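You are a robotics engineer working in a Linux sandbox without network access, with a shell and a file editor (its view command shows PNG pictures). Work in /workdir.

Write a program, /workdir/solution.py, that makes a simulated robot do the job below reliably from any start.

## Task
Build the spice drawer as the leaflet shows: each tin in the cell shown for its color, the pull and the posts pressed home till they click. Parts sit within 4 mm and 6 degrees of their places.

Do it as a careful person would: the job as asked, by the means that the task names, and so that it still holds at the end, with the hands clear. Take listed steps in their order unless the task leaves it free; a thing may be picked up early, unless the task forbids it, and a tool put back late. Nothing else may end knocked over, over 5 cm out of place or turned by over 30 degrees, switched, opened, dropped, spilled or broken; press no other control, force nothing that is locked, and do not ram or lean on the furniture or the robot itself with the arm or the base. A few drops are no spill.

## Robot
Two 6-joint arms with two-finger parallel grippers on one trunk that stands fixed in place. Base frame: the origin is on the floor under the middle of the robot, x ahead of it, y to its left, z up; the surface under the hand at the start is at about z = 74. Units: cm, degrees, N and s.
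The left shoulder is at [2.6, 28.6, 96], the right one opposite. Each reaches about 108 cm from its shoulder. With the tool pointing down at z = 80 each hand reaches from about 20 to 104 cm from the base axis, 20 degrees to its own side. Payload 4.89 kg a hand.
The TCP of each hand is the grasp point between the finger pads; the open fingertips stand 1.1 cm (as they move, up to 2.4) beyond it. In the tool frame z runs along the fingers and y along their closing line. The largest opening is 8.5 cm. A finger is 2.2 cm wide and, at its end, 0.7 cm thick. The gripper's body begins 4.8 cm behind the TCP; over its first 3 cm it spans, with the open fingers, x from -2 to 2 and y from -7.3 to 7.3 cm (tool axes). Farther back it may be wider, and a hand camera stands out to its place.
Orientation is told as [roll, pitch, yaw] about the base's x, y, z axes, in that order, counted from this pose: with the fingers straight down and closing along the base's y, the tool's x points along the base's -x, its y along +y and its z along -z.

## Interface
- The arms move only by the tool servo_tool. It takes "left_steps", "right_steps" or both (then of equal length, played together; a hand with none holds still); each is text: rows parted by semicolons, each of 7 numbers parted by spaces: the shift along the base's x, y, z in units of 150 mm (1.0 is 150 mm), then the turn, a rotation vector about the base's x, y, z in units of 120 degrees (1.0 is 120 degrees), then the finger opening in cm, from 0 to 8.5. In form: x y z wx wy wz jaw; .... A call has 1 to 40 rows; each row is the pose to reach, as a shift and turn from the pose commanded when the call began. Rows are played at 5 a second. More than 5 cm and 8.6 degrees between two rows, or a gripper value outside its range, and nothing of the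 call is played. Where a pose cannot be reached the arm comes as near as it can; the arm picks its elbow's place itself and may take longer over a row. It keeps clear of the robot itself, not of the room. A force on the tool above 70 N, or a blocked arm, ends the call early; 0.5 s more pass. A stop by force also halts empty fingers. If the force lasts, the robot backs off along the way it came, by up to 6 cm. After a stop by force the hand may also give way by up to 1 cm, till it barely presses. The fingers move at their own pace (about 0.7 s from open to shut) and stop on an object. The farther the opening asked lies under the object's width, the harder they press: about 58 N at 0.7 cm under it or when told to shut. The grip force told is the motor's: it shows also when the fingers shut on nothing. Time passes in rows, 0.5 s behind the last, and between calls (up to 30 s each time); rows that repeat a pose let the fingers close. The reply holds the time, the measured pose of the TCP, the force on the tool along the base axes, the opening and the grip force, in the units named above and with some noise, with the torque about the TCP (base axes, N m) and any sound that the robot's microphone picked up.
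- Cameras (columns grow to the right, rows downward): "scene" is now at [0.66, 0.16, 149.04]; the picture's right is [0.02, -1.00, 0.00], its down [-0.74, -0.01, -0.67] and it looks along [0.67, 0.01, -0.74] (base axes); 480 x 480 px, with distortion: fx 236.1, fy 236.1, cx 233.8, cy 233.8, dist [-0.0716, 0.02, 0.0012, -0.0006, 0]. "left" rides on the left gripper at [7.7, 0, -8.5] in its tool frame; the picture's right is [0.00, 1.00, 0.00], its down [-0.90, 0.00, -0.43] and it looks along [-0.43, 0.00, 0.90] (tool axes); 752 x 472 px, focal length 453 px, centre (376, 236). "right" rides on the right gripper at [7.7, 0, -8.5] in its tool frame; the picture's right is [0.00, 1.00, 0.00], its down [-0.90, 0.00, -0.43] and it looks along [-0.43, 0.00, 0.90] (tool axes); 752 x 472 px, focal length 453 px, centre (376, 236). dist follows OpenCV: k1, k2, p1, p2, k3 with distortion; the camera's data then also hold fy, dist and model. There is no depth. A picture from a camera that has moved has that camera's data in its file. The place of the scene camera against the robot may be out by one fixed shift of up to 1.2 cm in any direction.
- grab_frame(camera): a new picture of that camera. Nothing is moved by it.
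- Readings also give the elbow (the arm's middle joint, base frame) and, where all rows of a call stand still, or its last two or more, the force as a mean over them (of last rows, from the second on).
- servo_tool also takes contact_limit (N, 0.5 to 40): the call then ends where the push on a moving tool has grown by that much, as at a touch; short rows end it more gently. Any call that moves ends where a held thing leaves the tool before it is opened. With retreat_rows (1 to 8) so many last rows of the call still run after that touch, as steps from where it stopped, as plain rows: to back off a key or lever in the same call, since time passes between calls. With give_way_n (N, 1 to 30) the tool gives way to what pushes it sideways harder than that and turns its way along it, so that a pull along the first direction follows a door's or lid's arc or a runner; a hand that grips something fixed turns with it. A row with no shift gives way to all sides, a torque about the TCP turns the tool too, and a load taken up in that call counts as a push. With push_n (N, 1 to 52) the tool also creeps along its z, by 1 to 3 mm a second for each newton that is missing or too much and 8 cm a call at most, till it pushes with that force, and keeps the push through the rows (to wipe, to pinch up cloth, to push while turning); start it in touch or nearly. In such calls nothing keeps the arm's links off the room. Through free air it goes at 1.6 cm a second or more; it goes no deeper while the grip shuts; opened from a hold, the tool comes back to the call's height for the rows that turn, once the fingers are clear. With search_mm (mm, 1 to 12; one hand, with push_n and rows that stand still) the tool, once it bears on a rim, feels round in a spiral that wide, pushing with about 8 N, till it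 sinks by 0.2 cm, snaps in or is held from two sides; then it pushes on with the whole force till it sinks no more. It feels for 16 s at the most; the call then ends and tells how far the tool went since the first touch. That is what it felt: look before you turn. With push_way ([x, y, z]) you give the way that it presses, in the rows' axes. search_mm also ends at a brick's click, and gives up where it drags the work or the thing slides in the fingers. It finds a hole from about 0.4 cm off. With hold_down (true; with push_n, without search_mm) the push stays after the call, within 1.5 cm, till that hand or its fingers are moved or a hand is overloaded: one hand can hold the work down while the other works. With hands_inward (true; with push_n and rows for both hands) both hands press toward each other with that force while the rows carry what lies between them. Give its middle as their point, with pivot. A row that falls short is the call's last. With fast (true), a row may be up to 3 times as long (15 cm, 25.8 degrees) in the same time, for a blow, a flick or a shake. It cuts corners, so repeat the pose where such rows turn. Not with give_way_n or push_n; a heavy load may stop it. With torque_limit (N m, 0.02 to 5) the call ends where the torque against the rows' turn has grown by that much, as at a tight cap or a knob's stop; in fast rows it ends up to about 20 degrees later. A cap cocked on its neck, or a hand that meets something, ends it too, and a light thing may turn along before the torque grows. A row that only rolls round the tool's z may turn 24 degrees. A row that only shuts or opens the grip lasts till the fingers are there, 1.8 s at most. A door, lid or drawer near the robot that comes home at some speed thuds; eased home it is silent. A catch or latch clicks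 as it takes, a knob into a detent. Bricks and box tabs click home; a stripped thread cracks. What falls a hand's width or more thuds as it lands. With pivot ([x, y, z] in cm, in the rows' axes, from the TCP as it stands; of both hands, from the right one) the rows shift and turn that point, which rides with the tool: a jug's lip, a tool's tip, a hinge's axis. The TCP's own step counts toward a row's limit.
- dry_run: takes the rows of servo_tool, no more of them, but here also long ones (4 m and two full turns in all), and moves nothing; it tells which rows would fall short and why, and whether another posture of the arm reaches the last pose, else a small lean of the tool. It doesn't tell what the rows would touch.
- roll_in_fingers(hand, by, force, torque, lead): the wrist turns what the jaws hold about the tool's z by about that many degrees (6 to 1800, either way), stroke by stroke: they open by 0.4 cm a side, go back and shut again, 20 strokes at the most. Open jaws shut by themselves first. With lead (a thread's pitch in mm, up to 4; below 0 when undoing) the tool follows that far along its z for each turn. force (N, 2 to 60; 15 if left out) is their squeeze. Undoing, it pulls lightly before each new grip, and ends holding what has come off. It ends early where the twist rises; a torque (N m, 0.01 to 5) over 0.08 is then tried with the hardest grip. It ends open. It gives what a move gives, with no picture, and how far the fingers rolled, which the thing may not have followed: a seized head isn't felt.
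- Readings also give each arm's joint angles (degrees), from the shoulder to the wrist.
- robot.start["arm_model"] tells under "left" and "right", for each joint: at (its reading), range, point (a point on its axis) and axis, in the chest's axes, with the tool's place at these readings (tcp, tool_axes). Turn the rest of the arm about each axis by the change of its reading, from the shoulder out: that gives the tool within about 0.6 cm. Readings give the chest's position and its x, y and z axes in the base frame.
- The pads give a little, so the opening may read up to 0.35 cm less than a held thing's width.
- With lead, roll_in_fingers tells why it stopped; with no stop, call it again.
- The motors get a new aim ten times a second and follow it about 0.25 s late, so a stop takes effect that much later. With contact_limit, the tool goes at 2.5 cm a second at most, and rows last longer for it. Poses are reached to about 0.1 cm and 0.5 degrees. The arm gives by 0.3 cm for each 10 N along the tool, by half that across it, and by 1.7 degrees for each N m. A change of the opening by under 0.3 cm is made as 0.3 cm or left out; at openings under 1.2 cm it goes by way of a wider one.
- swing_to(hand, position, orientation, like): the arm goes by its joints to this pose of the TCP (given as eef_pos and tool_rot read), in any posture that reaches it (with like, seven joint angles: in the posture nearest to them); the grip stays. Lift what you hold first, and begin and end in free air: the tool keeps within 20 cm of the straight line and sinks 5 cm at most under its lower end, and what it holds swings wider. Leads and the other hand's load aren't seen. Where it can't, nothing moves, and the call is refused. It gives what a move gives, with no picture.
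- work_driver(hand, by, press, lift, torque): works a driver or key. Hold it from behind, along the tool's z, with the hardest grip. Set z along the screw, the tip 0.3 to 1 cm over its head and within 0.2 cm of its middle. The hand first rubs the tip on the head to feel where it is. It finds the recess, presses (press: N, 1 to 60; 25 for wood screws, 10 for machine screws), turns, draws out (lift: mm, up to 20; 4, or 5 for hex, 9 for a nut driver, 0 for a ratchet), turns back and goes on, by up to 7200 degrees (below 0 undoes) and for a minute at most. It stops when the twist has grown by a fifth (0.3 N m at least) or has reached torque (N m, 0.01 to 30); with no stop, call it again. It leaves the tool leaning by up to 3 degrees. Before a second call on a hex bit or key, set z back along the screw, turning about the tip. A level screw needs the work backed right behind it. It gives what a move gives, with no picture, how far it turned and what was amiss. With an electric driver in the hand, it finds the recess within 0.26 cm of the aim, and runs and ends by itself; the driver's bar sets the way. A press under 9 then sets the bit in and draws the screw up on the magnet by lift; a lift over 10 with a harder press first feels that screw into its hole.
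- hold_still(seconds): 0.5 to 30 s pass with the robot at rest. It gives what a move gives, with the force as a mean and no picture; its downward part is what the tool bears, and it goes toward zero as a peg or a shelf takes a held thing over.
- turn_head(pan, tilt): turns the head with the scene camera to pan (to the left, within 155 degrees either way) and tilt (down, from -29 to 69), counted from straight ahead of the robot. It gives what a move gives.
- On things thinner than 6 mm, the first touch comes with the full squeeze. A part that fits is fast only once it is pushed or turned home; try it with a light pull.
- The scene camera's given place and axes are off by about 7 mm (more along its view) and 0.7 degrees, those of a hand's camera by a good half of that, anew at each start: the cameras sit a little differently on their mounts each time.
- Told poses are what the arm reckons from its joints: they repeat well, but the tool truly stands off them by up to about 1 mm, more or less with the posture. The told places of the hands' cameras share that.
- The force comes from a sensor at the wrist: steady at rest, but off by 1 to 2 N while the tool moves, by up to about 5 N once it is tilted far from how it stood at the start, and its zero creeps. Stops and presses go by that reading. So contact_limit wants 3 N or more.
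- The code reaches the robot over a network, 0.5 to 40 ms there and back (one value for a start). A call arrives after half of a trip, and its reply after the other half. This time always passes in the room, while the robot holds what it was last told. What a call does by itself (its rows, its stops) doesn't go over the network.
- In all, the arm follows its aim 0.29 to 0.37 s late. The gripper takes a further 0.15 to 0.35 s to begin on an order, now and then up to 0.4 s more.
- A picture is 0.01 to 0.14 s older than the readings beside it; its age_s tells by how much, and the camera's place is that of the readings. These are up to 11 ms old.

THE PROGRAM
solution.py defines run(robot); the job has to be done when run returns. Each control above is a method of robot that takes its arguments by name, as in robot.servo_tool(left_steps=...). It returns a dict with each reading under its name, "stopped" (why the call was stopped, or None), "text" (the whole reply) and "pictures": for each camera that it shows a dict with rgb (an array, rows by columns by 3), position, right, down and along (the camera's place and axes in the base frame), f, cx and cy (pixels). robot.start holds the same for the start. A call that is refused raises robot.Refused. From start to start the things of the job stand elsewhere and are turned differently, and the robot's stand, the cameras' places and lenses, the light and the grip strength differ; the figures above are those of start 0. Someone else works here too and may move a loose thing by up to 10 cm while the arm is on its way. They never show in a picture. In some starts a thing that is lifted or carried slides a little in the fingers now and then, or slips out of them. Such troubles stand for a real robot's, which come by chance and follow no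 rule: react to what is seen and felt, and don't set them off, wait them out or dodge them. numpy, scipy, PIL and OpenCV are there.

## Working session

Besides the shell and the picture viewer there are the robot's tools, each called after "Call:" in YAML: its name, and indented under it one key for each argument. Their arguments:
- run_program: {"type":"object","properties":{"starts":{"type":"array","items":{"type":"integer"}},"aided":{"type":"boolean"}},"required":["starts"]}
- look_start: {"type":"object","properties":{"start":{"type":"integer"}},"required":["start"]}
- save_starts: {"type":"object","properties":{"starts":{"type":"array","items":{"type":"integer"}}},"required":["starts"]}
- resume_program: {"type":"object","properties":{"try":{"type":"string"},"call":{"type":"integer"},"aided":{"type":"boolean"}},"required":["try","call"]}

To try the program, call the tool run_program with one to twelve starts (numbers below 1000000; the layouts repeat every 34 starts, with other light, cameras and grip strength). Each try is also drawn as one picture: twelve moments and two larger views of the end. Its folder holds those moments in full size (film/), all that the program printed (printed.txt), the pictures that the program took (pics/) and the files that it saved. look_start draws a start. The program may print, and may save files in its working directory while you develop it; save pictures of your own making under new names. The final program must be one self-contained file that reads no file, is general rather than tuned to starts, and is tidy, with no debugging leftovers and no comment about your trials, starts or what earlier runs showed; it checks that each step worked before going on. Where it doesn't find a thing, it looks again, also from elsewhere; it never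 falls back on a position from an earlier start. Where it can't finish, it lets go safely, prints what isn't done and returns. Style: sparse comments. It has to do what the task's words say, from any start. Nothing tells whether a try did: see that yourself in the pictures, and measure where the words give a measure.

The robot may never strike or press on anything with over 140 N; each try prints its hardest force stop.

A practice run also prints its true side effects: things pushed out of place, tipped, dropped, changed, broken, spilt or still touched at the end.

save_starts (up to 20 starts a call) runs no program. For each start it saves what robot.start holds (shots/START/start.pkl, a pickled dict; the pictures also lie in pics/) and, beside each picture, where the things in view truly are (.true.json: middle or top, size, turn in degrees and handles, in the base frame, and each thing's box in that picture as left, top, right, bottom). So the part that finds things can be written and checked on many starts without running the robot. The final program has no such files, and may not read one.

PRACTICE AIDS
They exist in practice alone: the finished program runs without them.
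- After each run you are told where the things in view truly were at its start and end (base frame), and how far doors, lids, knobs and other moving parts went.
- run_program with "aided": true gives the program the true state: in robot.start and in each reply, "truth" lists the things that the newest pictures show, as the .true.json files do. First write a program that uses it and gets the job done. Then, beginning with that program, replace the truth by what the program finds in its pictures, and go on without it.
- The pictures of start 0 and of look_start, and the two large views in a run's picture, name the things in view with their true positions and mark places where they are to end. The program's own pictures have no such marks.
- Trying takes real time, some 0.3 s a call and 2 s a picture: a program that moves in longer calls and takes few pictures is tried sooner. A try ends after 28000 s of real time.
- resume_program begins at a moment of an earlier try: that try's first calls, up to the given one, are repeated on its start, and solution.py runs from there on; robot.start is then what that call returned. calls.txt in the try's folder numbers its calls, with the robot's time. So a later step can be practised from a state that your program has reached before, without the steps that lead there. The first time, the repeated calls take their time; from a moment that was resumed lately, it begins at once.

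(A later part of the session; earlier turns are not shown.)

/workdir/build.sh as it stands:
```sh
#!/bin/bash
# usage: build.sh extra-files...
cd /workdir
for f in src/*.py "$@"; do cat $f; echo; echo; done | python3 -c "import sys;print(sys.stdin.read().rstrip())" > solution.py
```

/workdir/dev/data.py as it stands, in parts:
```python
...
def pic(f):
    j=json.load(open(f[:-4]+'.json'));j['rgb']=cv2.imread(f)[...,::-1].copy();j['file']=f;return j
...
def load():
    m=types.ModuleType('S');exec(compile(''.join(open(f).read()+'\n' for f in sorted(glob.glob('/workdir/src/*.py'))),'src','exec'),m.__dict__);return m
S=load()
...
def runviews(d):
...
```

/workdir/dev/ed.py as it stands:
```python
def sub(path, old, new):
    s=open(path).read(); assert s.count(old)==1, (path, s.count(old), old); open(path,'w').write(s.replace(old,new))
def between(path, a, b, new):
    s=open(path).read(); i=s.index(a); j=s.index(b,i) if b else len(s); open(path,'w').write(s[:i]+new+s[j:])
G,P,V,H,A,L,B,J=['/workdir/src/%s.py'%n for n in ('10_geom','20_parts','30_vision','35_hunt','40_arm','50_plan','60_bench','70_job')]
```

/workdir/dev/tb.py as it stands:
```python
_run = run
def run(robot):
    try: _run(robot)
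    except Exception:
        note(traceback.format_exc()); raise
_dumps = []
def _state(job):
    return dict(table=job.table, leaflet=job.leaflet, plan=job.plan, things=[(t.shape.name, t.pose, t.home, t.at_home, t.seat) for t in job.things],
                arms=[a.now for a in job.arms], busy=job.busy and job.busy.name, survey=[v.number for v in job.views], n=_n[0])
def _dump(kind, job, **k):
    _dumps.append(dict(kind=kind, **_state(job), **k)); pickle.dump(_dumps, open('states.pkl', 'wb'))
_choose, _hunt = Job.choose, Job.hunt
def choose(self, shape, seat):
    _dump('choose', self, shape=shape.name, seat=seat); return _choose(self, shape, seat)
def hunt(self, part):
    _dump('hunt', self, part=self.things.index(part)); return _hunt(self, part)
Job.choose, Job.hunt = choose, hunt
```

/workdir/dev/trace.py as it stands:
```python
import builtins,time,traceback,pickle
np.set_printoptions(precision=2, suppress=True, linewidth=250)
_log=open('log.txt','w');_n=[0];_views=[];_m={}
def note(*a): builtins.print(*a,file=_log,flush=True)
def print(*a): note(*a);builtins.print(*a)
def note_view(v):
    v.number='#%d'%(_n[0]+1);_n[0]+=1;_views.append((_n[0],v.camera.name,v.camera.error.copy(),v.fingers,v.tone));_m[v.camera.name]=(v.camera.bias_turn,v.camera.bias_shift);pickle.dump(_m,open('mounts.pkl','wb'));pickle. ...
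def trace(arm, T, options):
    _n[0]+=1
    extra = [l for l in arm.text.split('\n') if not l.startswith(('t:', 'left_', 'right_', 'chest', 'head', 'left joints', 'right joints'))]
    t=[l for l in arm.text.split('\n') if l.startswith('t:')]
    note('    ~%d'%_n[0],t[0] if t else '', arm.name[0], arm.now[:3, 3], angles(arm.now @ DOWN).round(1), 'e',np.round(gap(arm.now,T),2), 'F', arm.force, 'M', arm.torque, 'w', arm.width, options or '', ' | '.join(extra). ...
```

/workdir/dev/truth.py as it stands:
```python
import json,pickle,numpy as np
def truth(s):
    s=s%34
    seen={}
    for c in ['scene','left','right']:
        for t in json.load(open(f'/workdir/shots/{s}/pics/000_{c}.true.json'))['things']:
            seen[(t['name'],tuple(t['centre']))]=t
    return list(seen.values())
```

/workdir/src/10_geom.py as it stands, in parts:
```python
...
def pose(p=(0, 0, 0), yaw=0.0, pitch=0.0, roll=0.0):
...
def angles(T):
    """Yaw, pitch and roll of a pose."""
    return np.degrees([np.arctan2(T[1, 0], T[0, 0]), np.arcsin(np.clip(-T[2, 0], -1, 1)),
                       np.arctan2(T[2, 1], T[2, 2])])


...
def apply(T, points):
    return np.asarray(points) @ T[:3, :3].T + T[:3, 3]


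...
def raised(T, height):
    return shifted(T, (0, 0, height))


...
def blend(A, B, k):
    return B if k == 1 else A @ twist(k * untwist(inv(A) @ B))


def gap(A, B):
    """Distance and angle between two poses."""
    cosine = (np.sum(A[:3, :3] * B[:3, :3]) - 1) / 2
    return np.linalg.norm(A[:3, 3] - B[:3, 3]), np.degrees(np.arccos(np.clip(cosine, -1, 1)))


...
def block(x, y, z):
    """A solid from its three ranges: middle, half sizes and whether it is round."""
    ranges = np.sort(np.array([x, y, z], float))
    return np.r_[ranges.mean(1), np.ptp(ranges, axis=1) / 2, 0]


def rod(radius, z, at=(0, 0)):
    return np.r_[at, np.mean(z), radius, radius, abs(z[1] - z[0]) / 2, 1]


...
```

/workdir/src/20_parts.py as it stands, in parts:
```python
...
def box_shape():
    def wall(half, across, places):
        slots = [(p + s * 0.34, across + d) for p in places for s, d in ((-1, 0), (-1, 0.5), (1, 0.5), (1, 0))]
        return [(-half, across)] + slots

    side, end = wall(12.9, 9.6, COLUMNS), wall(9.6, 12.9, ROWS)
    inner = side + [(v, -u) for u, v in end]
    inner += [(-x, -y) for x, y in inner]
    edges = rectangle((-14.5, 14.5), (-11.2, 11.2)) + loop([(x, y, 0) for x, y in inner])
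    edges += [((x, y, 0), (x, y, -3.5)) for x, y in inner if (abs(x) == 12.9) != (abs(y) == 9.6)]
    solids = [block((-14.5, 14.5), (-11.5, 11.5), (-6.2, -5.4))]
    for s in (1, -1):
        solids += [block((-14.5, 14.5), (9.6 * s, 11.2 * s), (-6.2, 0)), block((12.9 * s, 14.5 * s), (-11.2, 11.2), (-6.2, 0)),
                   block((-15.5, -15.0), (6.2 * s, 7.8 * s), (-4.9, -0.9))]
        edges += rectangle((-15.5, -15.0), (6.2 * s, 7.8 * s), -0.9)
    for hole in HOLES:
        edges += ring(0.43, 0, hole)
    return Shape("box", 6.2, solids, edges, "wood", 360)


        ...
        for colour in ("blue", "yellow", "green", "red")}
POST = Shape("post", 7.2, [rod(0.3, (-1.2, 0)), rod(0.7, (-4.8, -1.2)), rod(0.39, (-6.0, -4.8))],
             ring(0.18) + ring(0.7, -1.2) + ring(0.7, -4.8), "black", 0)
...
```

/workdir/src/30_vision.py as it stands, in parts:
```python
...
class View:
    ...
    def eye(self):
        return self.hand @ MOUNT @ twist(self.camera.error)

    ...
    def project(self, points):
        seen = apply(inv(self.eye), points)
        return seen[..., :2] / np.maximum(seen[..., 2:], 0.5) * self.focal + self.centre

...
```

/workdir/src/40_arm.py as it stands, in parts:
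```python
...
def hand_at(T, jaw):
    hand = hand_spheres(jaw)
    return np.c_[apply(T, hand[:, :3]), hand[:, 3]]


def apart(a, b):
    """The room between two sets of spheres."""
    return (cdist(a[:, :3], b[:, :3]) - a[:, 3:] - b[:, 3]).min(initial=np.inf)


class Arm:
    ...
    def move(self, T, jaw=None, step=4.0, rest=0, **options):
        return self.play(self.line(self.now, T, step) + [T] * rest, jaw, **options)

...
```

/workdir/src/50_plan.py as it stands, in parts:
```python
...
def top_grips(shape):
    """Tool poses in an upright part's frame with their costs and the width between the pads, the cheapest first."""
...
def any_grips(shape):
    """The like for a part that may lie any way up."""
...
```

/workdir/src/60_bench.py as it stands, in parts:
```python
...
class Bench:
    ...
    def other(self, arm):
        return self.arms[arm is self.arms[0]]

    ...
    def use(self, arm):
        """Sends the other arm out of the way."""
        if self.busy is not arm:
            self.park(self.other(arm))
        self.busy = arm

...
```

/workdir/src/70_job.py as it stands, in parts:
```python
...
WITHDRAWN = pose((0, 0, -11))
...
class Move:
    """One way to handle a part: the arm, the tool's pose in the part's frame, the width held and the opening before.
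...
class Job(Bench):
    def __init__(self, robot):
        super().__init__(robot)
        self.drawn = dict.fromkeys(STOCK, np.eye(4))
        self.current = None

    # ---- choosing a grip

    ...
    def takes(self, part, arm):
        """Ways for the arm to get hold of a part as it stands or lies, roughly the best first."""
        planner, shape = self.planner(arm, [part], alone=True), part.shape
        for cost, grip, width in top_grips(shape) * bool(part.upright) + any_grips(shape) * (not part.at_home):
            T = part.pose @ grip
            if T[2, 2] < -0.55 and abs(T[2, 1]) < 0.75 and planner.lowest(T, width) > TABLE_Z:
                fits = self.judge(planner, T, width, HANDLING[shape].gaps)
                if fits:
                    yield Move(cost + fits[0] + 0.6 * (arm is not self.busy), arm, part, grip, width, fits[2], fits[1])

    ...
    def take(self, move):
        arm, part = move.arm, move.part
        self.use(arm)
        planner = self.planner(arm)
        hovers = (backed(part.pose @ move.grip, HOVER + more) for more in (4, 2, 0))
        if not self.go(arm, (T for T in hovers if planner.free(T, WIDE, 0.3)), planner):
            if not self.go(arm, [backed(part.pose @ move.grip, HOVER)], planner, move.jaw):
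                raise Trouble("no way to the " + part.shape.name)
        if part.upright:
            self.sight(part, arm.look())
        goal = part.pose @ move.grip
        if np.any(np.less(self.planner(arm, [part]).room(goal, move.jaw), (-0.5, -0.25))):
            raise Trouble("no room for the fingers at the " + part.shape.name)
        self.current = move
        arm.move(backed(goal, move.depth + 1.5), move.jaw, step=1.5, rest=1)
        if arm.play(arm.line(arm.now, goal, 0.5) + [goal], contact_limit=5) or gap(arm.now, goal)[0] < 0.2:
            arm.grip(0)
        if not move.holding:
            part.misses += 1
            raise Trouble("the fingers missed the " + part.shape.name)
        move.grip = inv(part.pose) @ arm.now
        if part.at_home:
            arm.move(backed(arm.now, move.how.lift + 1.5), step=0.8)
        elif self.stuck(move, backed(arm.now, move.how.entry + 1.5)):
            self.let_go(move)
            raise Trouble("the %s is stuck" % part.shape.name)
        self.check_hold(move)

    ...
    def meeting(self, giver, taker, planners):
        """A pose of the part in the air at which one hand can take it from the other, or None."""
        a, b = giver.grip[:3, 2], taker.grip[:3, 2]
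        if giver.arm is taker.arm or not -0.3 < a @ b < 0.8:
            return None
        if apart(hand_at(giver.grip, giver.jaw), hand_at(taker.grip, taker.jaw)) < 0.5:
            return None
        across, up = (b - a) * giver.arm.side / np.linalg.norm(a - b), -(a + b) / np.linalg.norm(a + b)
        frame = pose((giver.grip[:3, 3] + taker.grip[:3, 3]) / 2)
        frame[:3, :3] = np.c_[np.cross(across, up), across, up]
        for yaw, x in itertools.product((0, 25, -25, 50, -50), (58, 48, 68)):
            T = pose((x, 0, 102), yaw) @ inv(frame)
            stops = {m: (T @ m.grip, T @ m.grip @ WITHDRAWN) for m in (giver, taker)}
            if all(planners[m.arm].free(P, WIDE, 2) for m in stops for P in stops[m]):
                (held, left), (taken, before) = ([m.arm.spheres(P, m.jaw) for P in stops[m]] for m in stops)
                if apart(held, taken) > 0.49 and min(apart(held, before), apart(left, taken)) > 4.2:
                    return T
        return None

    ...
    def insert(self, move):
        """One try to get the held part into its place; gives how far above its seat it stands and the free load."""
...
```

Call:
run_program:
  starts: [171,176,175]

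```text
start 171: the program ran to its end; ended at 1146 s after 343 calls; force stops 0; side effects: none; picture: runs/033_start171/film.png
truly, at the start (base frame, cm): spice drawer box middle [68.6, 4.3, 77.1], turned 82.0 degrees; long divider middle [86.9, 2.0, 77.3], turned -96.0 degrees; long divider middle [90.4, 1.6, 77.3], turned -96.0 degrees; short divider middle [77.9, 42.9, 77.3], turned -26.0 degrees; short divider middle [76.2, 39.4, 77.3], turned -26.0 degrees; short divider middle [74.6, 36.0, 77.3], turned -26.0 degrees; slotted drawer front middle [71.7, 26.4, 80.6], turned -92.0 degrees; paprika tin middle [60.7, -28.5, 77.9], turned 178.0 degrees; basil tin middle [94.4, -28.3, 77.9], turned 8.0 degrees; curry tin middle [62.1, -18.6, 77.9], turned -36.0 degrees; salt tin middle [72.1, -27.2, 77.9], turned -84.0 degrees; gallery rail middle [80.5, -40.1, 76.1], turned 18.0 degrees; gallery rail middle [81.8, -44.1, 76.1], turned 18.0 degrees; edge pull middle [93.0, 45.5, 74.9], turned -30.0 degrees; rail post middle [81.2, -18.6, 78.1], turned -81.0 degrees; rail post middle [81.9, -22.8, 78.1], turned -81.0 degrees
truly, at the end (base frame, cm): spice drawer box middle [68.6, 4.2, 77.1], turned 82.0 degrees; long divider middle [86.9, 2.0, 77.3], turned -96.0 degrees; long divider middle [90.4, 1.6, 77.3], turned -96.0 degrees; short divider middle [77.9, 42.9, 77.3], turned -26.0 degrees; short divider middle [76.2, 39.4, 77.3], turned -26.0 degrees; short divider middle [74.6, 36.0, 77.3], turned -26.0 degrees; slotted drawer front middle [71.7, 26.4, 80.6], turned -92.0 degrees; paprika tin middle [60.7, -28.5, 77.9], turned 178.0 degrees; basil tin middle [94.4, -28.3, 77.9], turned 8.0 degrees; curry tin middle [62.1, -18.6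, 77.9], turned -36.0 degrees; salt tin middle [72.1, -27.2, 77.9], turned -84.0 degrees; gallery rail middle [81.1, -41.7, 76.1], turned 18.0 degrees; gallery rail middle [81.6, -43.1, 76.1], turned 18.0 degrees; edge pull middle [93.0, 45.5, 74.9], turned -30.0 degrees; rail post middle [70.8, 6.9, 75.5], turned -35.0 degrees; rail post middle [83.3, -31.0, 78.1], turned -81.0 degrees
Stopped: the post was not found. Not fitted: front, blue tin, yellow tin, green tin, red tin, short divider, short divider, short divider, long divider, long divider, post, post, rail, rail, pull.

start 176: the program ran to its end; ended at 741 s after 242 calls; force stops 0; side effects: none; picture: runs/033_start176/film.png
truly, at the start (base frame, cm): spice drawer box middle [68.1, 4.8, 77.1], turned -91.0 degrees; long divider middle [89.6, 5.1, 77.3], turned -109.0 degrees; long divider middle [93.0, 3.9, 77.3], turned -109.0 degrees; short divider middle [81.7, 42.9, 77.3], turned 7.0 degrees; short divider middle [82.1, 39.1, 77.3], turned 7.0 degrees; short divider middle [82.6, 35.3, 77.3], turned 7.0 degrees; slotted drawer front middle [69.5, 26.1, 80.6], turned -92.0 degrees; paprika tin middle [63.0, -17.7, 77.9], turned 59.0 degrees; basil tin middle [57.7, -29.8, 77.9], turned 71.0 degrees; curry tin middle [83.4, -47.1, 77.9], turned -8.0 degrees; salt tin middle [79.9, -17.7, 77.9], turned -97.0 degrees; gallery rail middle [75.8, -36.1, 76.1], turned -3.0 degrees; gallery rail middle [75.5, -40.3, 76.1], turned -3.0 degrees; edge pull middle [93.3, 23.1, 74.9], turned 99.0 degrees; rail post middle [93.0, -15.6, 78.1], turned -84.0 degrees; rail post middle [93.4, -19.8, 78.1], turned -84.0 degrees
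truly, at the end (base frame, cm): spice drawer box middle [68.1, 4.8, 77.1], turned -91.0 degrees; long divider middle [89.6, 5.1, 77.3], turned -109.0 degrees; long divider middle [93.0, 3.9, 77.3], turned -109.0 degrees; short divider middle [81.7, 42.9, 77.3], turned 7.0 degrees; short divider middle [82.1, 39.1, 77.3], turned 7.0 degrees; short divider middle [82.6, 35.3, 77.3], turned 7.0 degrees; slotted drawer front middle [69.5, 26.1, 80.6], turned -92.0 degrees; paprika tin middle [63.0, -17.7, 77.9], turned 59.0 degrees; basil tin middle [57.7, -29.8, 77.9], turned 71.0 degrees; curry tin middle [83.4, -47.1, 77.9], turned -8.0 degrees; salt tin middle [79.9, -17.7, 77.9], turned -97.0 degrees; gallery rail middle [75.8, -36.1, 76.1], turned -3.0 degrees; gallery rail middle [75.5, -40.3, 76.1], turned -3.0 degrees; edge pull middle [93.3, 23.1, 74.9], turned 99.0 degrees; rail post middle [78.7, 15.1, 81.9], turned -76.0 degrees; rail post middle [57.5, -6.5, 81.9], turned 83.0 degrees
The spice drawer is built.

start 175: the program ran to its end; ended at 1025 s after 392 calls; force stops 0; side effects: none; picture: runs/033_start175/film.png
truly, at the start (base frame, cm): spice drawer box middle [69.0, 4.2, 77.1], turned -93.0 degrees; long divider middle [89.3, 2.7, 77.3], turned -94.0 degrees; long divider middle [92.8, 2.4, 77.3], turned -94.0 degrees; short divider middle [72.5, 43.1, 77.3], turned 5.0 degrees; short divider middle [72.8, 39.3, 77.3], turned 5.0 degrees; short divider middle [73.2, 35.5, 77.3], turned 5.0 degrees; slotted drawer front middle [70.6, 25.4, 80.6], turned -88.0 degrees; paprika tin middle [66.7, -20.9, 77.9], turned 85.0 degrees; basil tin middle [67.7, -29.6, 77.9], turned -87.0 degrees; curry tin middle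 [84.1, -18.0, 77.9], turned 3.0 degrees; salt tin middle [70.7, -49.1, 77.9], turned 150.0 degrees; gallery rail middle [74.4, -37.5, 76.1], turned 2.0 degrees; gallery rail middle [74.5, -41.7, 76.1], turned 2.0 degrees; edge pull middle [91.1, 23.8, 74.9], turned 148.0 degrees; rail post middle [76.2, -19.8, 78.1], turned -90.0 degrees; rail post middle [76.3, -24.0, 78.1], turned -90.0 degrees
truly, at the end (base frame, cm): spice drawer box middle [69.2, 4.2, 77.1], turned -93.0 degrees; long divider middle [89.3, 2.7, 77.3], turned -94.0 degrees; long divider middle [92.8, 2.4, 77.3], turned -94.0 degrees; short divider middle [72.5, 43.1, 77.3], turned 5.0 degrees; short divider middle [72.8, 39.3, 77.3], turned 5.0 degrees; short divider middle [73.2, 35.5, 77.3], turned 5.0 degrees; slotted drawer front middle [70.6, 25.4, 80.6], turned -88.0 degrees; paprika tin middle [66.7, -20.9, 77.9], turned 85.0 degrees; basil tin middle [67.7, -29.6, 77.9], turned -87.0 degrees; curry tin middle [84.1, -18.0, 77.9], turned 3.0 degrees; salt tin middle [70.7, -49.1, 77.9], turned 150.0 degrees; gallery rail middle [74.4, -37.5, 76.1], turned 2.0 degrees; gallery rail middle [74.5, -41.7, 76.1], turned 2.0 degrees; edge pull middle [91.1, 23.8, 74.9], turned 148.0 degrees; rail post middle [76.2, -19.8, 78.1], turned -90.0 degrees; rail post middle [56.4, 6.6, 74.7], turned 172.0 degrees
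Stopped: the fingers missed the post. Not fitted: front, blue tin, yellow tin, green tin, red tin, short divider, short divider, short divider, long divider, long divider, post, post, post, rail, rail, pull.
```

```bash
cd /workdir; for s in 171 176 175; do echo "== $s"; grep -h "DRAG\|dragged\|pressed on\|TROUBLE\|^hunt\|^found\|^chose\|^sight\| 1$\|  left" runs/033_start$s/log.txt | cut -c1-150 | head -48; done
```

```text
== 171
sight post #43 q 0.70 n 46 [-0.06 -0.01  0.  ]
DRAG released 0
hunt post ['#62', '#64', '#67'] q 0.57 off 0.1 [ 83.31 -31.04  78.22] [ 0. -0.  1.]
found post [ 83.31 -31.04  78.2 ] [-155.42    0.      0.  ]
chose post right 0.0 w 1.4 grip [ 0.   0.  -0.9] [-120.   -0.    0.] at [-21.02  -0.     0.  ] 2.8 0
sight post #69 q 0.68 n 46 [-0.02  0.02  0.  ]
  left 0.12
  press -0.1 [-7.2 -3.1 21.2] 1
sight post #96 q 0.76 n 28 [0.   0.01 0.  ]
DRAG released 1
hunt post ['#107', '#109', '#111'] q 0.53 off 38.8 [ 81.94 -22.73  78.2 ] [ 0.   -0.01  1.  ]
hunt post ['#113', '#115', '#117'] q 0.33 off 17.6 [ 90.18 -38.31  76.58] [ 0.24 -0.96  0.13]
hunt post ['#137', '#139', '#141'] q 0.33 off 23.4 [122.61   0.6   75.45] [-0.02  0.94  0.35]
hunt post ['#137', '#139', '#141'] q 0.40 off 46.9 [ 81.93 -22.73  78.19] [ 0.   -0.01  1.  ]
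hunt post ['#165', '#167', '#169'] q 0.39 off 0.2 [ 89.59 -39.81  75.66] [ 1.   -0.06  0.01]
found post [ 89.59 -39.81  75.66] [-72.31  90.     0.  ]
chose post right 5.0 w 6.0 grip [-1.64  0.58 -3.  ] [105.   0. -90.] at [ 17.69 -15.    -0.  ] 7.4 0
chose post left 1.0 w 1.4 grip [ 0.17 -0.1  -0.91] [-30.   8.   0.] at [ 58.62  31.43 -38.11] 2.8 0
TROUBLE the fingers missed the post
hunt post ['#196', '#198', '#200'] q 0.36 off 2.3 [ 89.88 -37.57  75.22] [ 1.   -0.02 -0.07]
hunt post ['#202', '#204', '#206'] q 0.33 off 1.6 [ 89.38 -39.11  76.55] [-0.13  0.98  0.18]
hunt post ['#225', '#227', '#229'] q 0.70 off 0.0 [54.66  4.79 77.22] [0. 0. 1.]
found post [54.66  4.79 77.  ] [-37.02   0.    -0.  ]
chose post left 0.0 w 1.4 grip [ 0.   0.  -0.9] [15. -0.  0.] at [-22.02   0.     0.  ] 2.8 0
sight post #231 q 0.91 n 47 [0.08 0.06 0.  ]
  left -0.07
  press -0.26 [-8.5 -0.3 30.6] 1
sight post #266 q 0.71 n 46 [ 0.01 -0.04  0.  ]
DRAG released 2
hunt post ['#277', '#279', '#281'] q 0.59 off 26.1 [ 81.28 -18.61  78.27] [ 0.01 -0.01  1.  ]
hunt post ['#283', '#285', '#287'] q 0.37 off 21.0 [ 90.3  -37.58  74.87] [ 0.99  0.   -0.16]
hunt post ['#307', '#309', '#311'] q 0.32 off 9.9 [123.34 -12.85  74.57] [ 0.    1.   -0.03]
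hunt post ['#307', '#309', '#311'] q 0.37 off 42.5 [ 81.24 -18.59  77.91] [0.01 0.01 1.  ]
hunt post ['#337', '#339', '#341'] q 0.37 off 54.3 [ 81.24 -18.59  77.91] [0.01 0.01 1.  ]
== 176
sight post #39 q 0.75 n 47 [ 0.01 -0.01  0.  ]
DRAG released 0
hunt post ['#58', '#60', '#62'] q 0.41 off 0.1 [ 94.26 -28.06  78.07] [ 0.01 -0.    1.  ]
hunt post ['#64', '#66', '#68'] q 0.44 off 0.0 [ 94.25 -28.07  78.13] [-0.02 -0.01  1.  ]
hunt post ['#70', '#72', '#74'] q 0.42 off 0.0 [ 94.23 -28.06  78.14] [-0.01 -0.02  1.  ]
found post [ 94.25 -28.07  78.2 ] [167.81   0.    -0.  ]
chose post right 1.3 w 1.4 grip [ 0.14  0.14 -0.91] [45.  8.  0.] at [-147.19    8.      0.  ] 2.8 0
sight post #76 q 0.76 n 48 [ 0.04 -0.03  0.  ]
  left 0.11
  press -0.22 [-6.5 -6.1 28.1] 1
sight post #105 q 0.76 n 48 [-0.01 -0.05  0.  ]
DRAG released 1
hunt post ['#116', '#118', '#120'] q 0.62 off 0.0 [53.98  4.34 77.12] [0. 0. 1.]
found post [53.98  4.34 77.  ] [-40.52   0.    -0.  ]
chose post right 0.1 w 1.4 grip [ 0.   0.  -0.9] [-135.   -0.    0.] at [-175.52   -0.     -0.  ] 2.8 0
sight post #123 q 0.82 n 47 [-0.06 -0.01  0.  ]
  left -0.08
  press -0.13 [-3.5 -1.6 18.3] 1
sight post #156 q 0.82 n 27 [-0.01 -0.01  0.  ]
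DRAG released 2
hunt post ['#167', '#169', '#171'] q 0.47 off 38.9 [ 94.47 -23.63  78.31] [ 0.09 -0.44  0.89]
hunt post ['#173', '#175', '#177'] q 0.36 off 18.7 [ 85.36 -40.01  74.91] [ 0.01 -0.99  0.15]
hunt post ['#197', '#199', '#201'] q 0.35 off 0.8 [ 85.38 -40.27  74.72] [0.99 0.01 0.11]
hunt post ['#203', '#205', '#207'] q 0.40 off 19.0 [ 94.45 -23.63  78.32] [ 0.1  -0.44  0.89]
hunt post ['#209', '#211', '#213'] q 0.30 off 16.3 [ 85.29 -37.12  74.74] [ 0.01 -0.99 -0.17]
found post [ 85.38 -40.27  74.7 ] [-1.29 89.99 -0.  ]
chose post right 2.0 w 1.4 grip [-0.27  0.27 -0.96] [135.  16.   0.] at [-128.86   16.      0.  ] 2.8 0
sight post #215 q 0.79 n 28 [ 0.   -0.02  0.  ]
  left 0.09
  press -0.12 [-0.8 -2.4 15.7] 1
== 175
sight post #39 q 0.70 n 46 [ 0.01 -0.02  0.  ]
DRAG released 0
hunt post ['#59', '#61', '#63'] q 0.53 off 0.1 [ 76.23 -32.46  78.33] [ 0.   -0.01  1.  ]
found post [ 76.23 -32.46  78.2 ] [-157.14    0.     -0.  ]
chose post right 0.0 w 1.4 grip [ 0.   0.  -0.9] [-30.  -0.   0.] at [60.51  0.   -0.  ] 2.8 0
sight post #65 q 0.64 n 46 [-0.   -0.07  0.  ]
  left 0.13
  press -0.11 [-4.9 -3.9 19.7] 1
sight post #94 q 0.67 n 46 [-0.   -0.05  0.  ]
DRAG released 1
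hunt post ['#106', '#108', '#110'] q 0.72 off 3.4 [55.74  6.88 74.81] [ 0.04  1.   -0.  ]
found post [55.74  6.88 74.7 ] [-97.83  90.   180.  ]
chose post right 5.2 w 6.0 grip [-1.55  0.08 -3.  ] [-120.    0.   90.] at [ -7.83 -30.    -0.  ] 7.4 0
chose post left 2.0 w 1.4 grip [ 0.39  0.   -0.96] [ 0. 16.  0.] at [134.23  42.43  33.3 ] 2.8 0
TROUBLE the post could not change hands
hunt post ['#145', '#147', '#149'] q 0.63 off 0.3 [55.58  6.66 74.69] [ 0.65 -0.76 -0.01]
found post [55.58  6.66 74.7 ] [-98.05  90.   180.  ]
chose post left 4.8 w 6.0 grip [-1.55  0.08 -3.  ] [-120.    0.   90.] at [ -8.05 -30.    -0.  ] 7.4 0
chose post right 2.0 w 1.4 grip [ 0.39  0.   -0.96] [ 0. 16.  0.] at [-20.77  42.43  33.3 ] 2.8 0
TROUBLE the post could not change hands
hunt post ['#186', '#188', '#190'] q 0.58 off 0.8 [56.39  6.69 74.67] [-1.   -0.   -0.01]
found post [56.39  6.69 74.7 ] [ -98.08   90.   -180.  ]
chose post left 6.5 w 6.0 grip [-1.48  0.64 -3.  ] [-135.    0.   90.] at [ -8.08 -45.    -0.  ] 7.4 0
chose post right 2.0 w 1.4 grip [ 0.39  0.   -0.96] [ 0. 16.  0.] at [-6.38 32.39 41.29] 2.8 0
TROUBLE the fingers missed the post
hunt post ['#218', '#220', '#222'] q 0.58 off 0.0 [56.4   6.7  74.68] [ 0.17  0.99 -0.01]
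found post [56.4  6.7 74.7] [ -98.18   90.   -180.  ]
chose post left 6.6 w 6.0 grip [-1.48  0.64 -3.  ] [-135.    0.   90.] at [ -8.18 -45.    -0.  ] 7.4 0
chose post right 2.0 w 1.4 grip [ 0.39  0.   -0.96] [ 0. 16.  0.] at [-6.38 32.39 41.29] 2.8 0
TROUBLE the fingers missed the post
hunt post ['#250', '#252', '#254'] q 0.56 off 0.0 [56.38  6.73 74.68] [ 0.75  0.66 -0.02]
found post [56.38  6.73 74.7 ] [ -98.05   90.   -180.  ]
chose post left 6.5 w 6.0 grip [-1.48  0.64 -3.  ] [-135.    0.   90.] at [ -8.05 -45.    -0.  ] 7.4 0
chose post right 2.0 w 1.4 grip [ 0.39  0.   -0.96] [ 0. 16.  0.] at [-6.38 32.39 41.29] 2.8 0
TROUBLE the fingers missed the post
hunt post ['#282', '#284', '#286'] q 0.55 off 0.0 [56.37  6.71 74.69] [-0.11  0.99 -0.02]
found post [56.37  6.71 74.7 ] [-98.05  90.   180.  ]
chose post left 6.5 w 6.0 grip [-1.48  0.64 -3.  ] [-135.    0.   90.] at [ -8.05 -45.    -0.  ] 7.4 0
chose post right 2.0 w 1.4 grip [ 0.39  0.   -0.96] [ 0. 16.  0.] at [-6.38 32.39 41.29] 2.8 0
TROUBLE the fingers missed the post
hunt post ['#314', '#316', '#318'] q 0.56 off 0.0 [56.38  6.7  74.66] [ 0.68  0.73 -0.  ]
found post [56.38  6.7  74.7 ] [ -98.12   90.   -180.  ]
chose post left 6.5 w 6.0 grip [-1.48  0.64 -3.  ] [-135.    0.   90.] at [ -8.12 -45.    -0.  ] 7.4 0
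chose post right 2.0 w 1.4 grip [ 0.39  0.   -0.96] [ 0. 16.  0.] at [-6.38 32.39 41.29] 2.8 0
TROUBLE the fingers missed the post
hunt post ['#346', '#348', '#350'] q 0.59 off 0.0 [56.39  6.68 74.65] [ 0.65  0.76 -0.01]
found post [56.39  6.68 74.7 ] [ -97.93   90.   -180.  ]
chose post left 6.5 w 6.0 grip [-1.48  0.64 -3.  ] [-135.    0.   90.] at [ -7.93 -45.    -0.  ] 7.4 0
```

```bash
cd /workdir; awk '/DRAG released 1/{p=1} p' runs/033_start175/log.txt | awk '/^chose/{p=1} /^box again/{p=0} /TROUBLE/{print; n++; p=0} p&&n<4' | cut -c1-210
```

```text
chose post right 5.2 w 6.0 grip [-1.55  0.08 -3.  ] [-120.    0.   90.] at [ -7.83 -30.    -0.  ] 7.4 0
chose post left 2.0 w 1.4 grip [ 0.39  0.   -0.96] [ 0. 16.  0.] at [134.23  42.43  33.3 ] 2.8 0
    ~111 t: 297.9 r [55.68  6.92 88.27] [ -7.9 -30.    0.3] e [0.04 0.27] F [-0.2  0.2 -1. ] M [-0.01 -0.1  -0.01] w 8.5  
    ~112 t: 299.8 r [55.69  6.93 82.25] [ -7.9 -30.    0.3] e [0.05 0.27] F [-0.2  0.  -0.4] M [ 0.01 -0.06  0.01] w 7.38  
    ~113 t: 303.3 r [55.68  6.9  76.23] [ -7.6 -30.1  -0.3] e [0.03 0.29] F [-0.5 -0.3 -0.4] M [ 0.07 -0.07  0.04] w 7.38 {'contact_limit': 5} 
    ~114 t: 305.2 r [55.59  6.88 76.3 ] [ -7.7 -30.1  -0.3] e [0.12 0.1 ] F [-0.7  0.   2.1] M [-0.02 -0.06  0.  ] w 6.19  
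    ~115 t: 307.3 r [55.59  6.87 79.13] [ -7.8 -30.   -0.2] e [0.07 0.14] F [-1.   0.  -0.6] M [ 0.01 -0.15  0.  ] w 6.19 {'contact_limit': 7} 
    ~116 t: 311.1 r [ 58.33  -1.42 101.78] [-5.1  6.3 51.5] e [0.09 0.13] F [-0.9  1.7 -1. ] M [-0.08 -0.06 -0.09] w 6.19  
    ~117 t: 315.9 l [ 57.75   9.98 109.16] [134.   42.1  33.1] e [0.04 0.25] F [-1.9  0.4  0.9] M [ 0.03 -0.15  0.23] w 2.83  
    ~118 t: 319.9 l [ 57.84   4.06 104.54] [134.   42.1  33.1] e [3.48 0.25] F [-1.7 -0.4  0.5] M [ 0.04 -0.15  0.22] w 2.83 {'contact_limit': 5} stopped in row 18 (left hand): touch
    ~119 t: 321.3 l [ 57.82   4.05 104.58] [134.   42.1  33.1] e [0.05 0.  ] F [-1.3  0.5  0.5] M [ 0.06 -0.14  0.22] w 2.83  
    ~120 t: 323.2 l [ 57.75  10.02 109.2 ] [134.   42.9  33.1] e [0.06 0.58] F [-1.9 -0.1  0.8] M [ 0.06 -0.15  0.21] w 2.83  
    ~121 t: 328.0 l [ 39.97  41.97 105.97] [ 0.4 -0.1  0.1] e [0.05 0.42] F [ 0.3 -0.5  0.2] M [ 0.09  0.03 -0.01] w 8.5  
TROUBLE the post could not change hands
chose post left 4.8 w 6.0 grip [-1.55  0.08 -3.  ] [-120.    0.   90.] at [ -8.05 -30.    -0.  ] 7.4 0
chose post right 2.0 w 1.4 grip [ 0.39  0.   -0.96] [ 0. 16.  0.] at [-20.77  42.43  33.3 ] 2.8 0
    ~150 t: 405.4 l [55.51  6.69 88.18] [ -7.9 -29.8   0. ] e [0.07 0.25] F [-0.4  0.3  0. ] M [-0.07 -0.04 -0.03] w 8.5  
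    ~151 t: 407.1 l [55.52  6.68 82.27] [ -7.9 -29.8  -0.1] e [0.03 0.24] F [-0.1  0.2 -0.1] M [-0.05 -0.03 -0.01] w 7.38  
    ~152 t: 410.6 l [55.55  6.67 76.26] [ -7.9 -30.3   0. ] e [0.05 0.34] F [-0.4  0.3 -0.3] M [-0.05 -0.1  -0.02] w 7.38 {'contact_limit': 5} 
    ~153 t: 412.5 l [55.46  6.68 76.28] [ -7.9 -30.3   0. ] e [0.09 0.  ] F [-0.2  0.3 -0.1] M [-0.07 -0.06 -0.05] w 6.19  
    ~154 t: 414.5 l [55.46  6.65 79.15] [ -7.9 -30.3   0. ] e [0.04 0.  ] F [-0.7  0.5 -1.5] M [-0.11 -0.17 -0.06] w 6.19 {'contact_limit': 7} 
    ~155 t: 420.6 l [ 57.17   1.18 101.76] [-160.3    6.5   51.7] e [0.07 0.39] F [-1.7  0.7  0.1] M [-0.1  -0.13  0.12] w 6.19  
    ~156 t: 423.3 r [ 62.4   -8.87 109.11] [-20.9  42.1  33.3] e [0.07 0.23] F [-0.5  1.4 -0.6] M [-0.07 -0.01  0.06] w 2.8  
    ~157 t: 427.5 r [ 59.76  -3.24 104.23] [-20.9  42.   33.4] e [3.03 0.23] F [-0.2  2.  -1. ] M [-0.13  0.04  0.12] w 2.8 {'contact_limit': 5} stopped in row 18 (right hand): touch
    ~158 t: 429.0 r [ 59.77  -3.26 104.25] [-20.9  42.1  33.4] e [0.03 0.1 ] F [-0.2  2.  -0.8] M [-0.14  0.03  0.11] w 2.8  
    ~159 t: 430.9 r [ 62.44  -8.84 109.16] [-20.1  42.2  34.1] e [0.06 0.43] F [-0.4  1.9 -0.1] M [-0.17  0.    0.1 ] w 2.8  
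    ~160 t: 433.6 r [ 40.04 -42.05 106.01] [-0.2 -0.1 -0.2] e [0.06 0.3 ] F [ 0.3 -0.1 -0.2] M [ 0.04  0.04 -0.01] w 8.5  
TROUBLE the post could not change hands
chose post left 6.5 w 6.0 grip [-1.48  0.64 -3.  ] [-135.    0.   90.] at [ -8.08 -45.    -0.  ] 7.4 0
chose post right 2.0 w 1.4 grip [ 0.39  0.   -0.96] [ 0. 16.  0.] at [-6.38 32.39 41.29] 2.8 0
    ~191 t: 519.9 l [56.86  8.25 90.76] [-17.5 -33.8  -4.8] e [0.05 0.28] F [-0.2  0.9 -0.6] M [-0.14 -0.07 -0.09] w 8.5  
    ~192 t: 521.0 l [56.29  7.64 90.12] [-12.7 -39.5  -2.9] e [0.11 0.35] F [-0.5  1.  -0.2] M [-0.15 -0.09 -0.11] w 8.5  
    ~193 t: 522.5 l [55.73  6.7  88.19] [ -8.4 -45.    0.6] e [0.09 0.44] F [-0.3  0.6 -0.8] M [-0.12 -0.13 -0.08] w 8.5  
    ~194 t: 524.4 l [55.74  6.79 82.19] [ -7.8 -45.1  -0.1] e [0.02 0.24] F [-0.4  0.5 -0.8] M [-0.1  -0.14 -0.09] w 7.46  
    ~195 t: 527.2 l [55.7   6.79 78.12] [ -8.4 -45.1   0. ] e [1.94 0.33] F [-1.4  0.5 -0.8] M [-0.13 -0.2  -0.07] w 7.46 {'contact_limit': 5} stopped in row 11 (left hand): touch
TROUBLE the fingers missed the post
chose post left 6.6 w 6.0 grip [-1.48  0.64 -3.  ] [-135.    0.   90.] at [ -8.18 -45.    -0.  ] 7.4 0
chose post right 2.0 w 1.4 grip [ 0.39  0.   -0.96] [ 0. 16.  0.] at [-6.38 32.39 41.29] 2.8 0
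    ~223 t: 601.0 l [57.01  8.29 90.79] [-17.6 -34.   -4.7] e [0.03 0.36] F [-0.3  0.7 -0.4] M [-0.14 -0.08 -0.06] w 8.5  
    ~224 t: 601.9 l [56.32  7.5  90.05] [-12.7 -39.4  -3. ] e [0.1  0.39] F [-0.2  0.8 -0.6] M [-0.15 -0.07 -0.1 ] w 8.5  
    ~225 t: 603.4 l [55.78  6.86 88.21] [ -8.2 -45.2   0.4] e [0.08 0.44] F [-0.6  0.6 -0.8] M [-0.11 -0.14 -0.08] w 8.5  
    ~226 t: 605.3 l [55.8   6.79 82.15] [ -8.2 -45.1  -0.2] e [0.05 0.23] F [-0.5  0.5 -0.7] M [-0.1  -0.14 -0.07] w 7.46  
    ~227 t: 607.9 l [55.78  6.81 78.15] [ -8.2 -45.1  -0.1] e [1.97 0.15] F [-0.9  0.5 -0.8] M [-0.09 -0.16 -0.09] w 7.46 {'contact_limit': 5} stopped in row 10 (left hand): touch
TROUBLE the fingers missed the post
TROUBLE the fingers missed the post
TROUBLE the fingers missed the post
TROUBLE the fingers missed the post
TROUBLE the fingers missed the post
TROUBLE the fingers missed the post
```

```bash
cd /workdir/dev; python3 - <<'E'
from data import *
t=truth(5)
print([x for x in t if 'box' in x['name']])
V=runviews('/workdir/runs/033_start175')
st=pickle.load(open('/workdir/runs/033_start175/states.pkl','rb'))[-1]
B=st['things'][0][1]
ims=[]
for n in (106,108,110,145,147,149):
    v=V[n];im=pic(v.file)['rgb'][...,::-1].astype(float);im=(255*np.clip(im/np.quantile(im,.995),0,1)**.6).astype(np.uint8).copy()
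    for y,z,c in ((11.2,-6.2,(0,0,255)),(12.2,-2.0,(0,255,0)),(12.2,-4.0,(255,0,0))):
        for s in (1,-1):
            for p in v.project(S.apply(B,[(x,s*y,z) for x in np.arange(-14,14.1,2)])): cv2.circle(im,tuple(p.round().astype(int)),1,c,-1)
    ims.append(im[::-1,::-1])
cv2.imwrite('/workdir/tmp/v.png',np.vstack([np.hstack(ims[i:i+2]) for i in (0,2,4)]))
E
```

```text
[{'name': 'spice drawer box', 'centre': [69.0, 4.3, 77.1], 'size': [30.0, 23.0, 6.2], 'yaw': -93.0, 'tilt': 0, 'foot_top_z': [74.0, 80.2], 'box': [553, 222, 752, 429]}]
```

View /workdir/tmp/v.png

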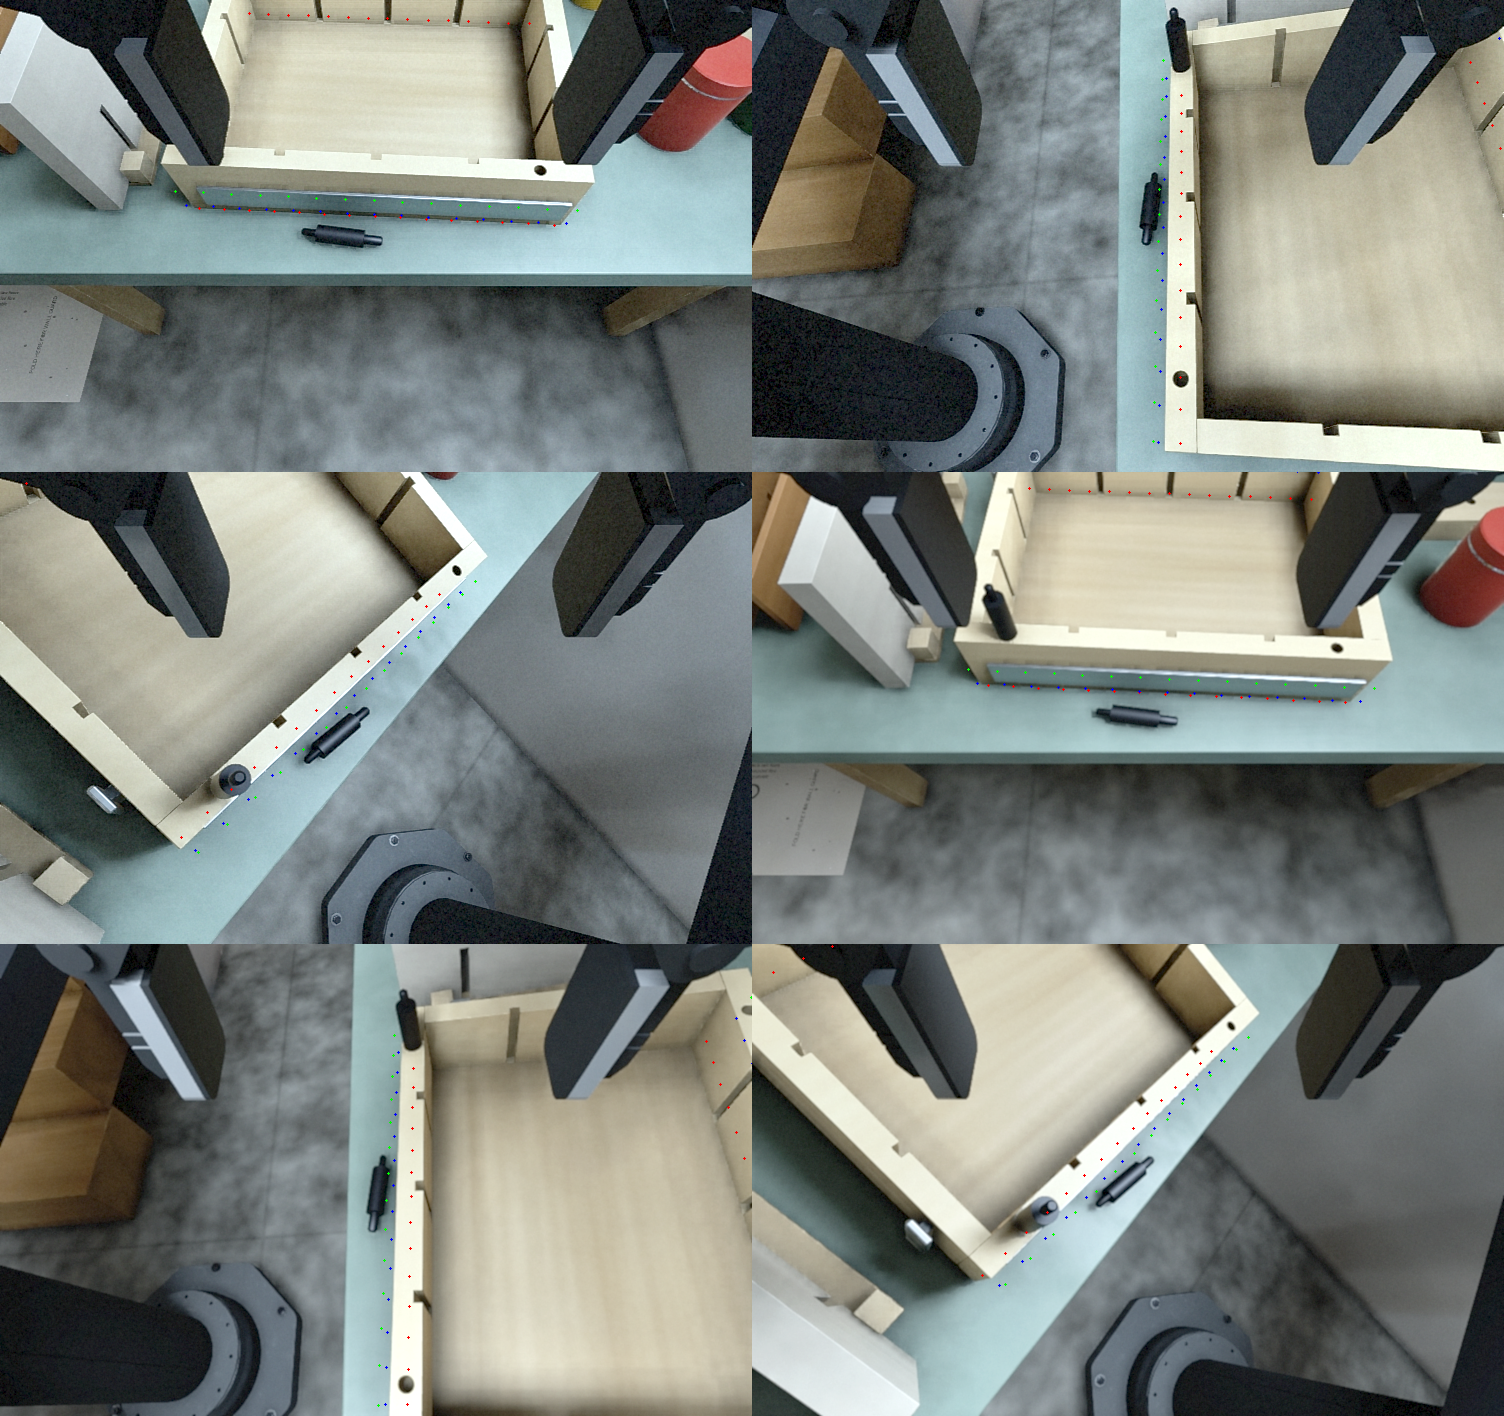

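```bash
cd /workdir; python3 - <<'E'
import sys;sys.path.insert(0,'dev')
from ed import *
sub(P,"rod(0.39, (-6.0, -4.8))","rod(0.39, (-6.2, -4.8))")
sub(P,"solids = [block((-14.5, 14.5), (-11.5, 11.5), (-6.2, -5.4))]","solids = [block((-14.5, 14.5), (-11.2, 11.2), (-6.2, -5.4))]")
sub(P,'''                   block((-15.5, -15.0), (6.2 * s, 7.8 * s), (-4.9, -0.9))]''','''                   block((-14, 14), (11.2 * s, 11.5 * s), (-6.2, -2.3)), block((-15.5, -15.0), (6.2 * s, 7.8 * s), (-4.9, -0.9))]''')
sub(J,'''        self.current = None

    # ---- choosing''','''        self.current, self.tried = None, []

    # ---- choosing''')
sub(J,'''                    yield Move(cost + fits[0] + 0.6 * (arm is not self.busy), arm, part, grip, width, fits[2], fits[1])''',
'''                    repeats = sum(np.less(gap(T, earlier), (1.5, 8)).all() for earlier in self.tried)
                    yield Move(cost + fits[0] + 4 * repeats + 0.6 * (arm is not self.busy), arm, part, grip, width, fits[2], fits[1])''')
sub(J,'''        arm, part = move.arm, move.part
        self.use(arm)
        planner = self.planner(arm)
        hovers''','''        arm, part = move.arm, move.part
        if not part.at_home:
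            self.tried.append(part.pose @ move.grip)
        self.use(arm)
        planner = self.planner(arm)
        hovers''')
sub(J,'''        if apart(hand_at(giver.grip, giver.jaw), hand_at(taker.grip, taker.jaw)) < 0.5:
            return None
''','''        for k, (one, other) in itertools.product((0, 0.15, 0.3, 0.5), ((giver, taker), (taker, giver))):
            if apart(hand_at(one.grip, one.width), hand_at(other.grip @ blend(np.eye(4), WITHDRAWN, k), other.jaw)) < 0.5:
                return None
''')
E
cat > dev/t_ho.py <<'E'
from data import *
# clearance along the approach for the failed hand-over
for sh in (S.POST,):
    G=[g for g in S.any_grips(sh) if g[2]>5];Tk=S.top_grips(sh)
    g=min(G,key=lambda g:np.abs(g[1][:3,3]-(-1.55,.08,-3.1)).sum()+np.abs(S.angles(g[1]@S.DOWN)-(-120,0,90)).sum())
    t=min(Tk,key=lambda g:np.abs(S.angles(g[1]@S.DOWN)-(0,16,0)).sum())
    print(g[1][:3,3],S.angles(g[1]@S.DOWN),t[1][:3,3])
    for up in (0,.6):
        print([round(S.apart(S.hand_at(g[1],6.2),S.hand_at(S.raised(t[1],up)@S.pose((0,0,-k)),2.8)),2) for k in range(0,9)])
E
cd dev; python3 t_ho.py
```

```text
[-1.508  0.059 -3.1  ] [-120.    0.   90.] [ 0.386  0.    -0.955]
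[np.float64(0.08), np.float64(0.02), np.float64(0.03), np.float64(0.01), np.float64(0.55), np.float64(1.45), np.float64(2.27), np.float64(3.13), np.float64(4.04)]
[np.float64(-0.07), np.float64(-0.07), np.float64(-0.1), np.float64(0.14), np.float64(1.0), np.float64(1.88), np.float64(2.71), np.float64(3.61), np.float64(4.48)]
```

```bash
cd /workdir; sed -i '1s/.*/DROPS = {"long": 0, "short": 0, "front": 0, "pull": 0.5, "tin": 0, "post": .6, "rail": .3}/' dev/slip.py; ./build.sh dev/trace.py dev/tb.py dev/slip.py; python3 -c "import solution"; rm -f log.txt
```

```text
(no output)
```

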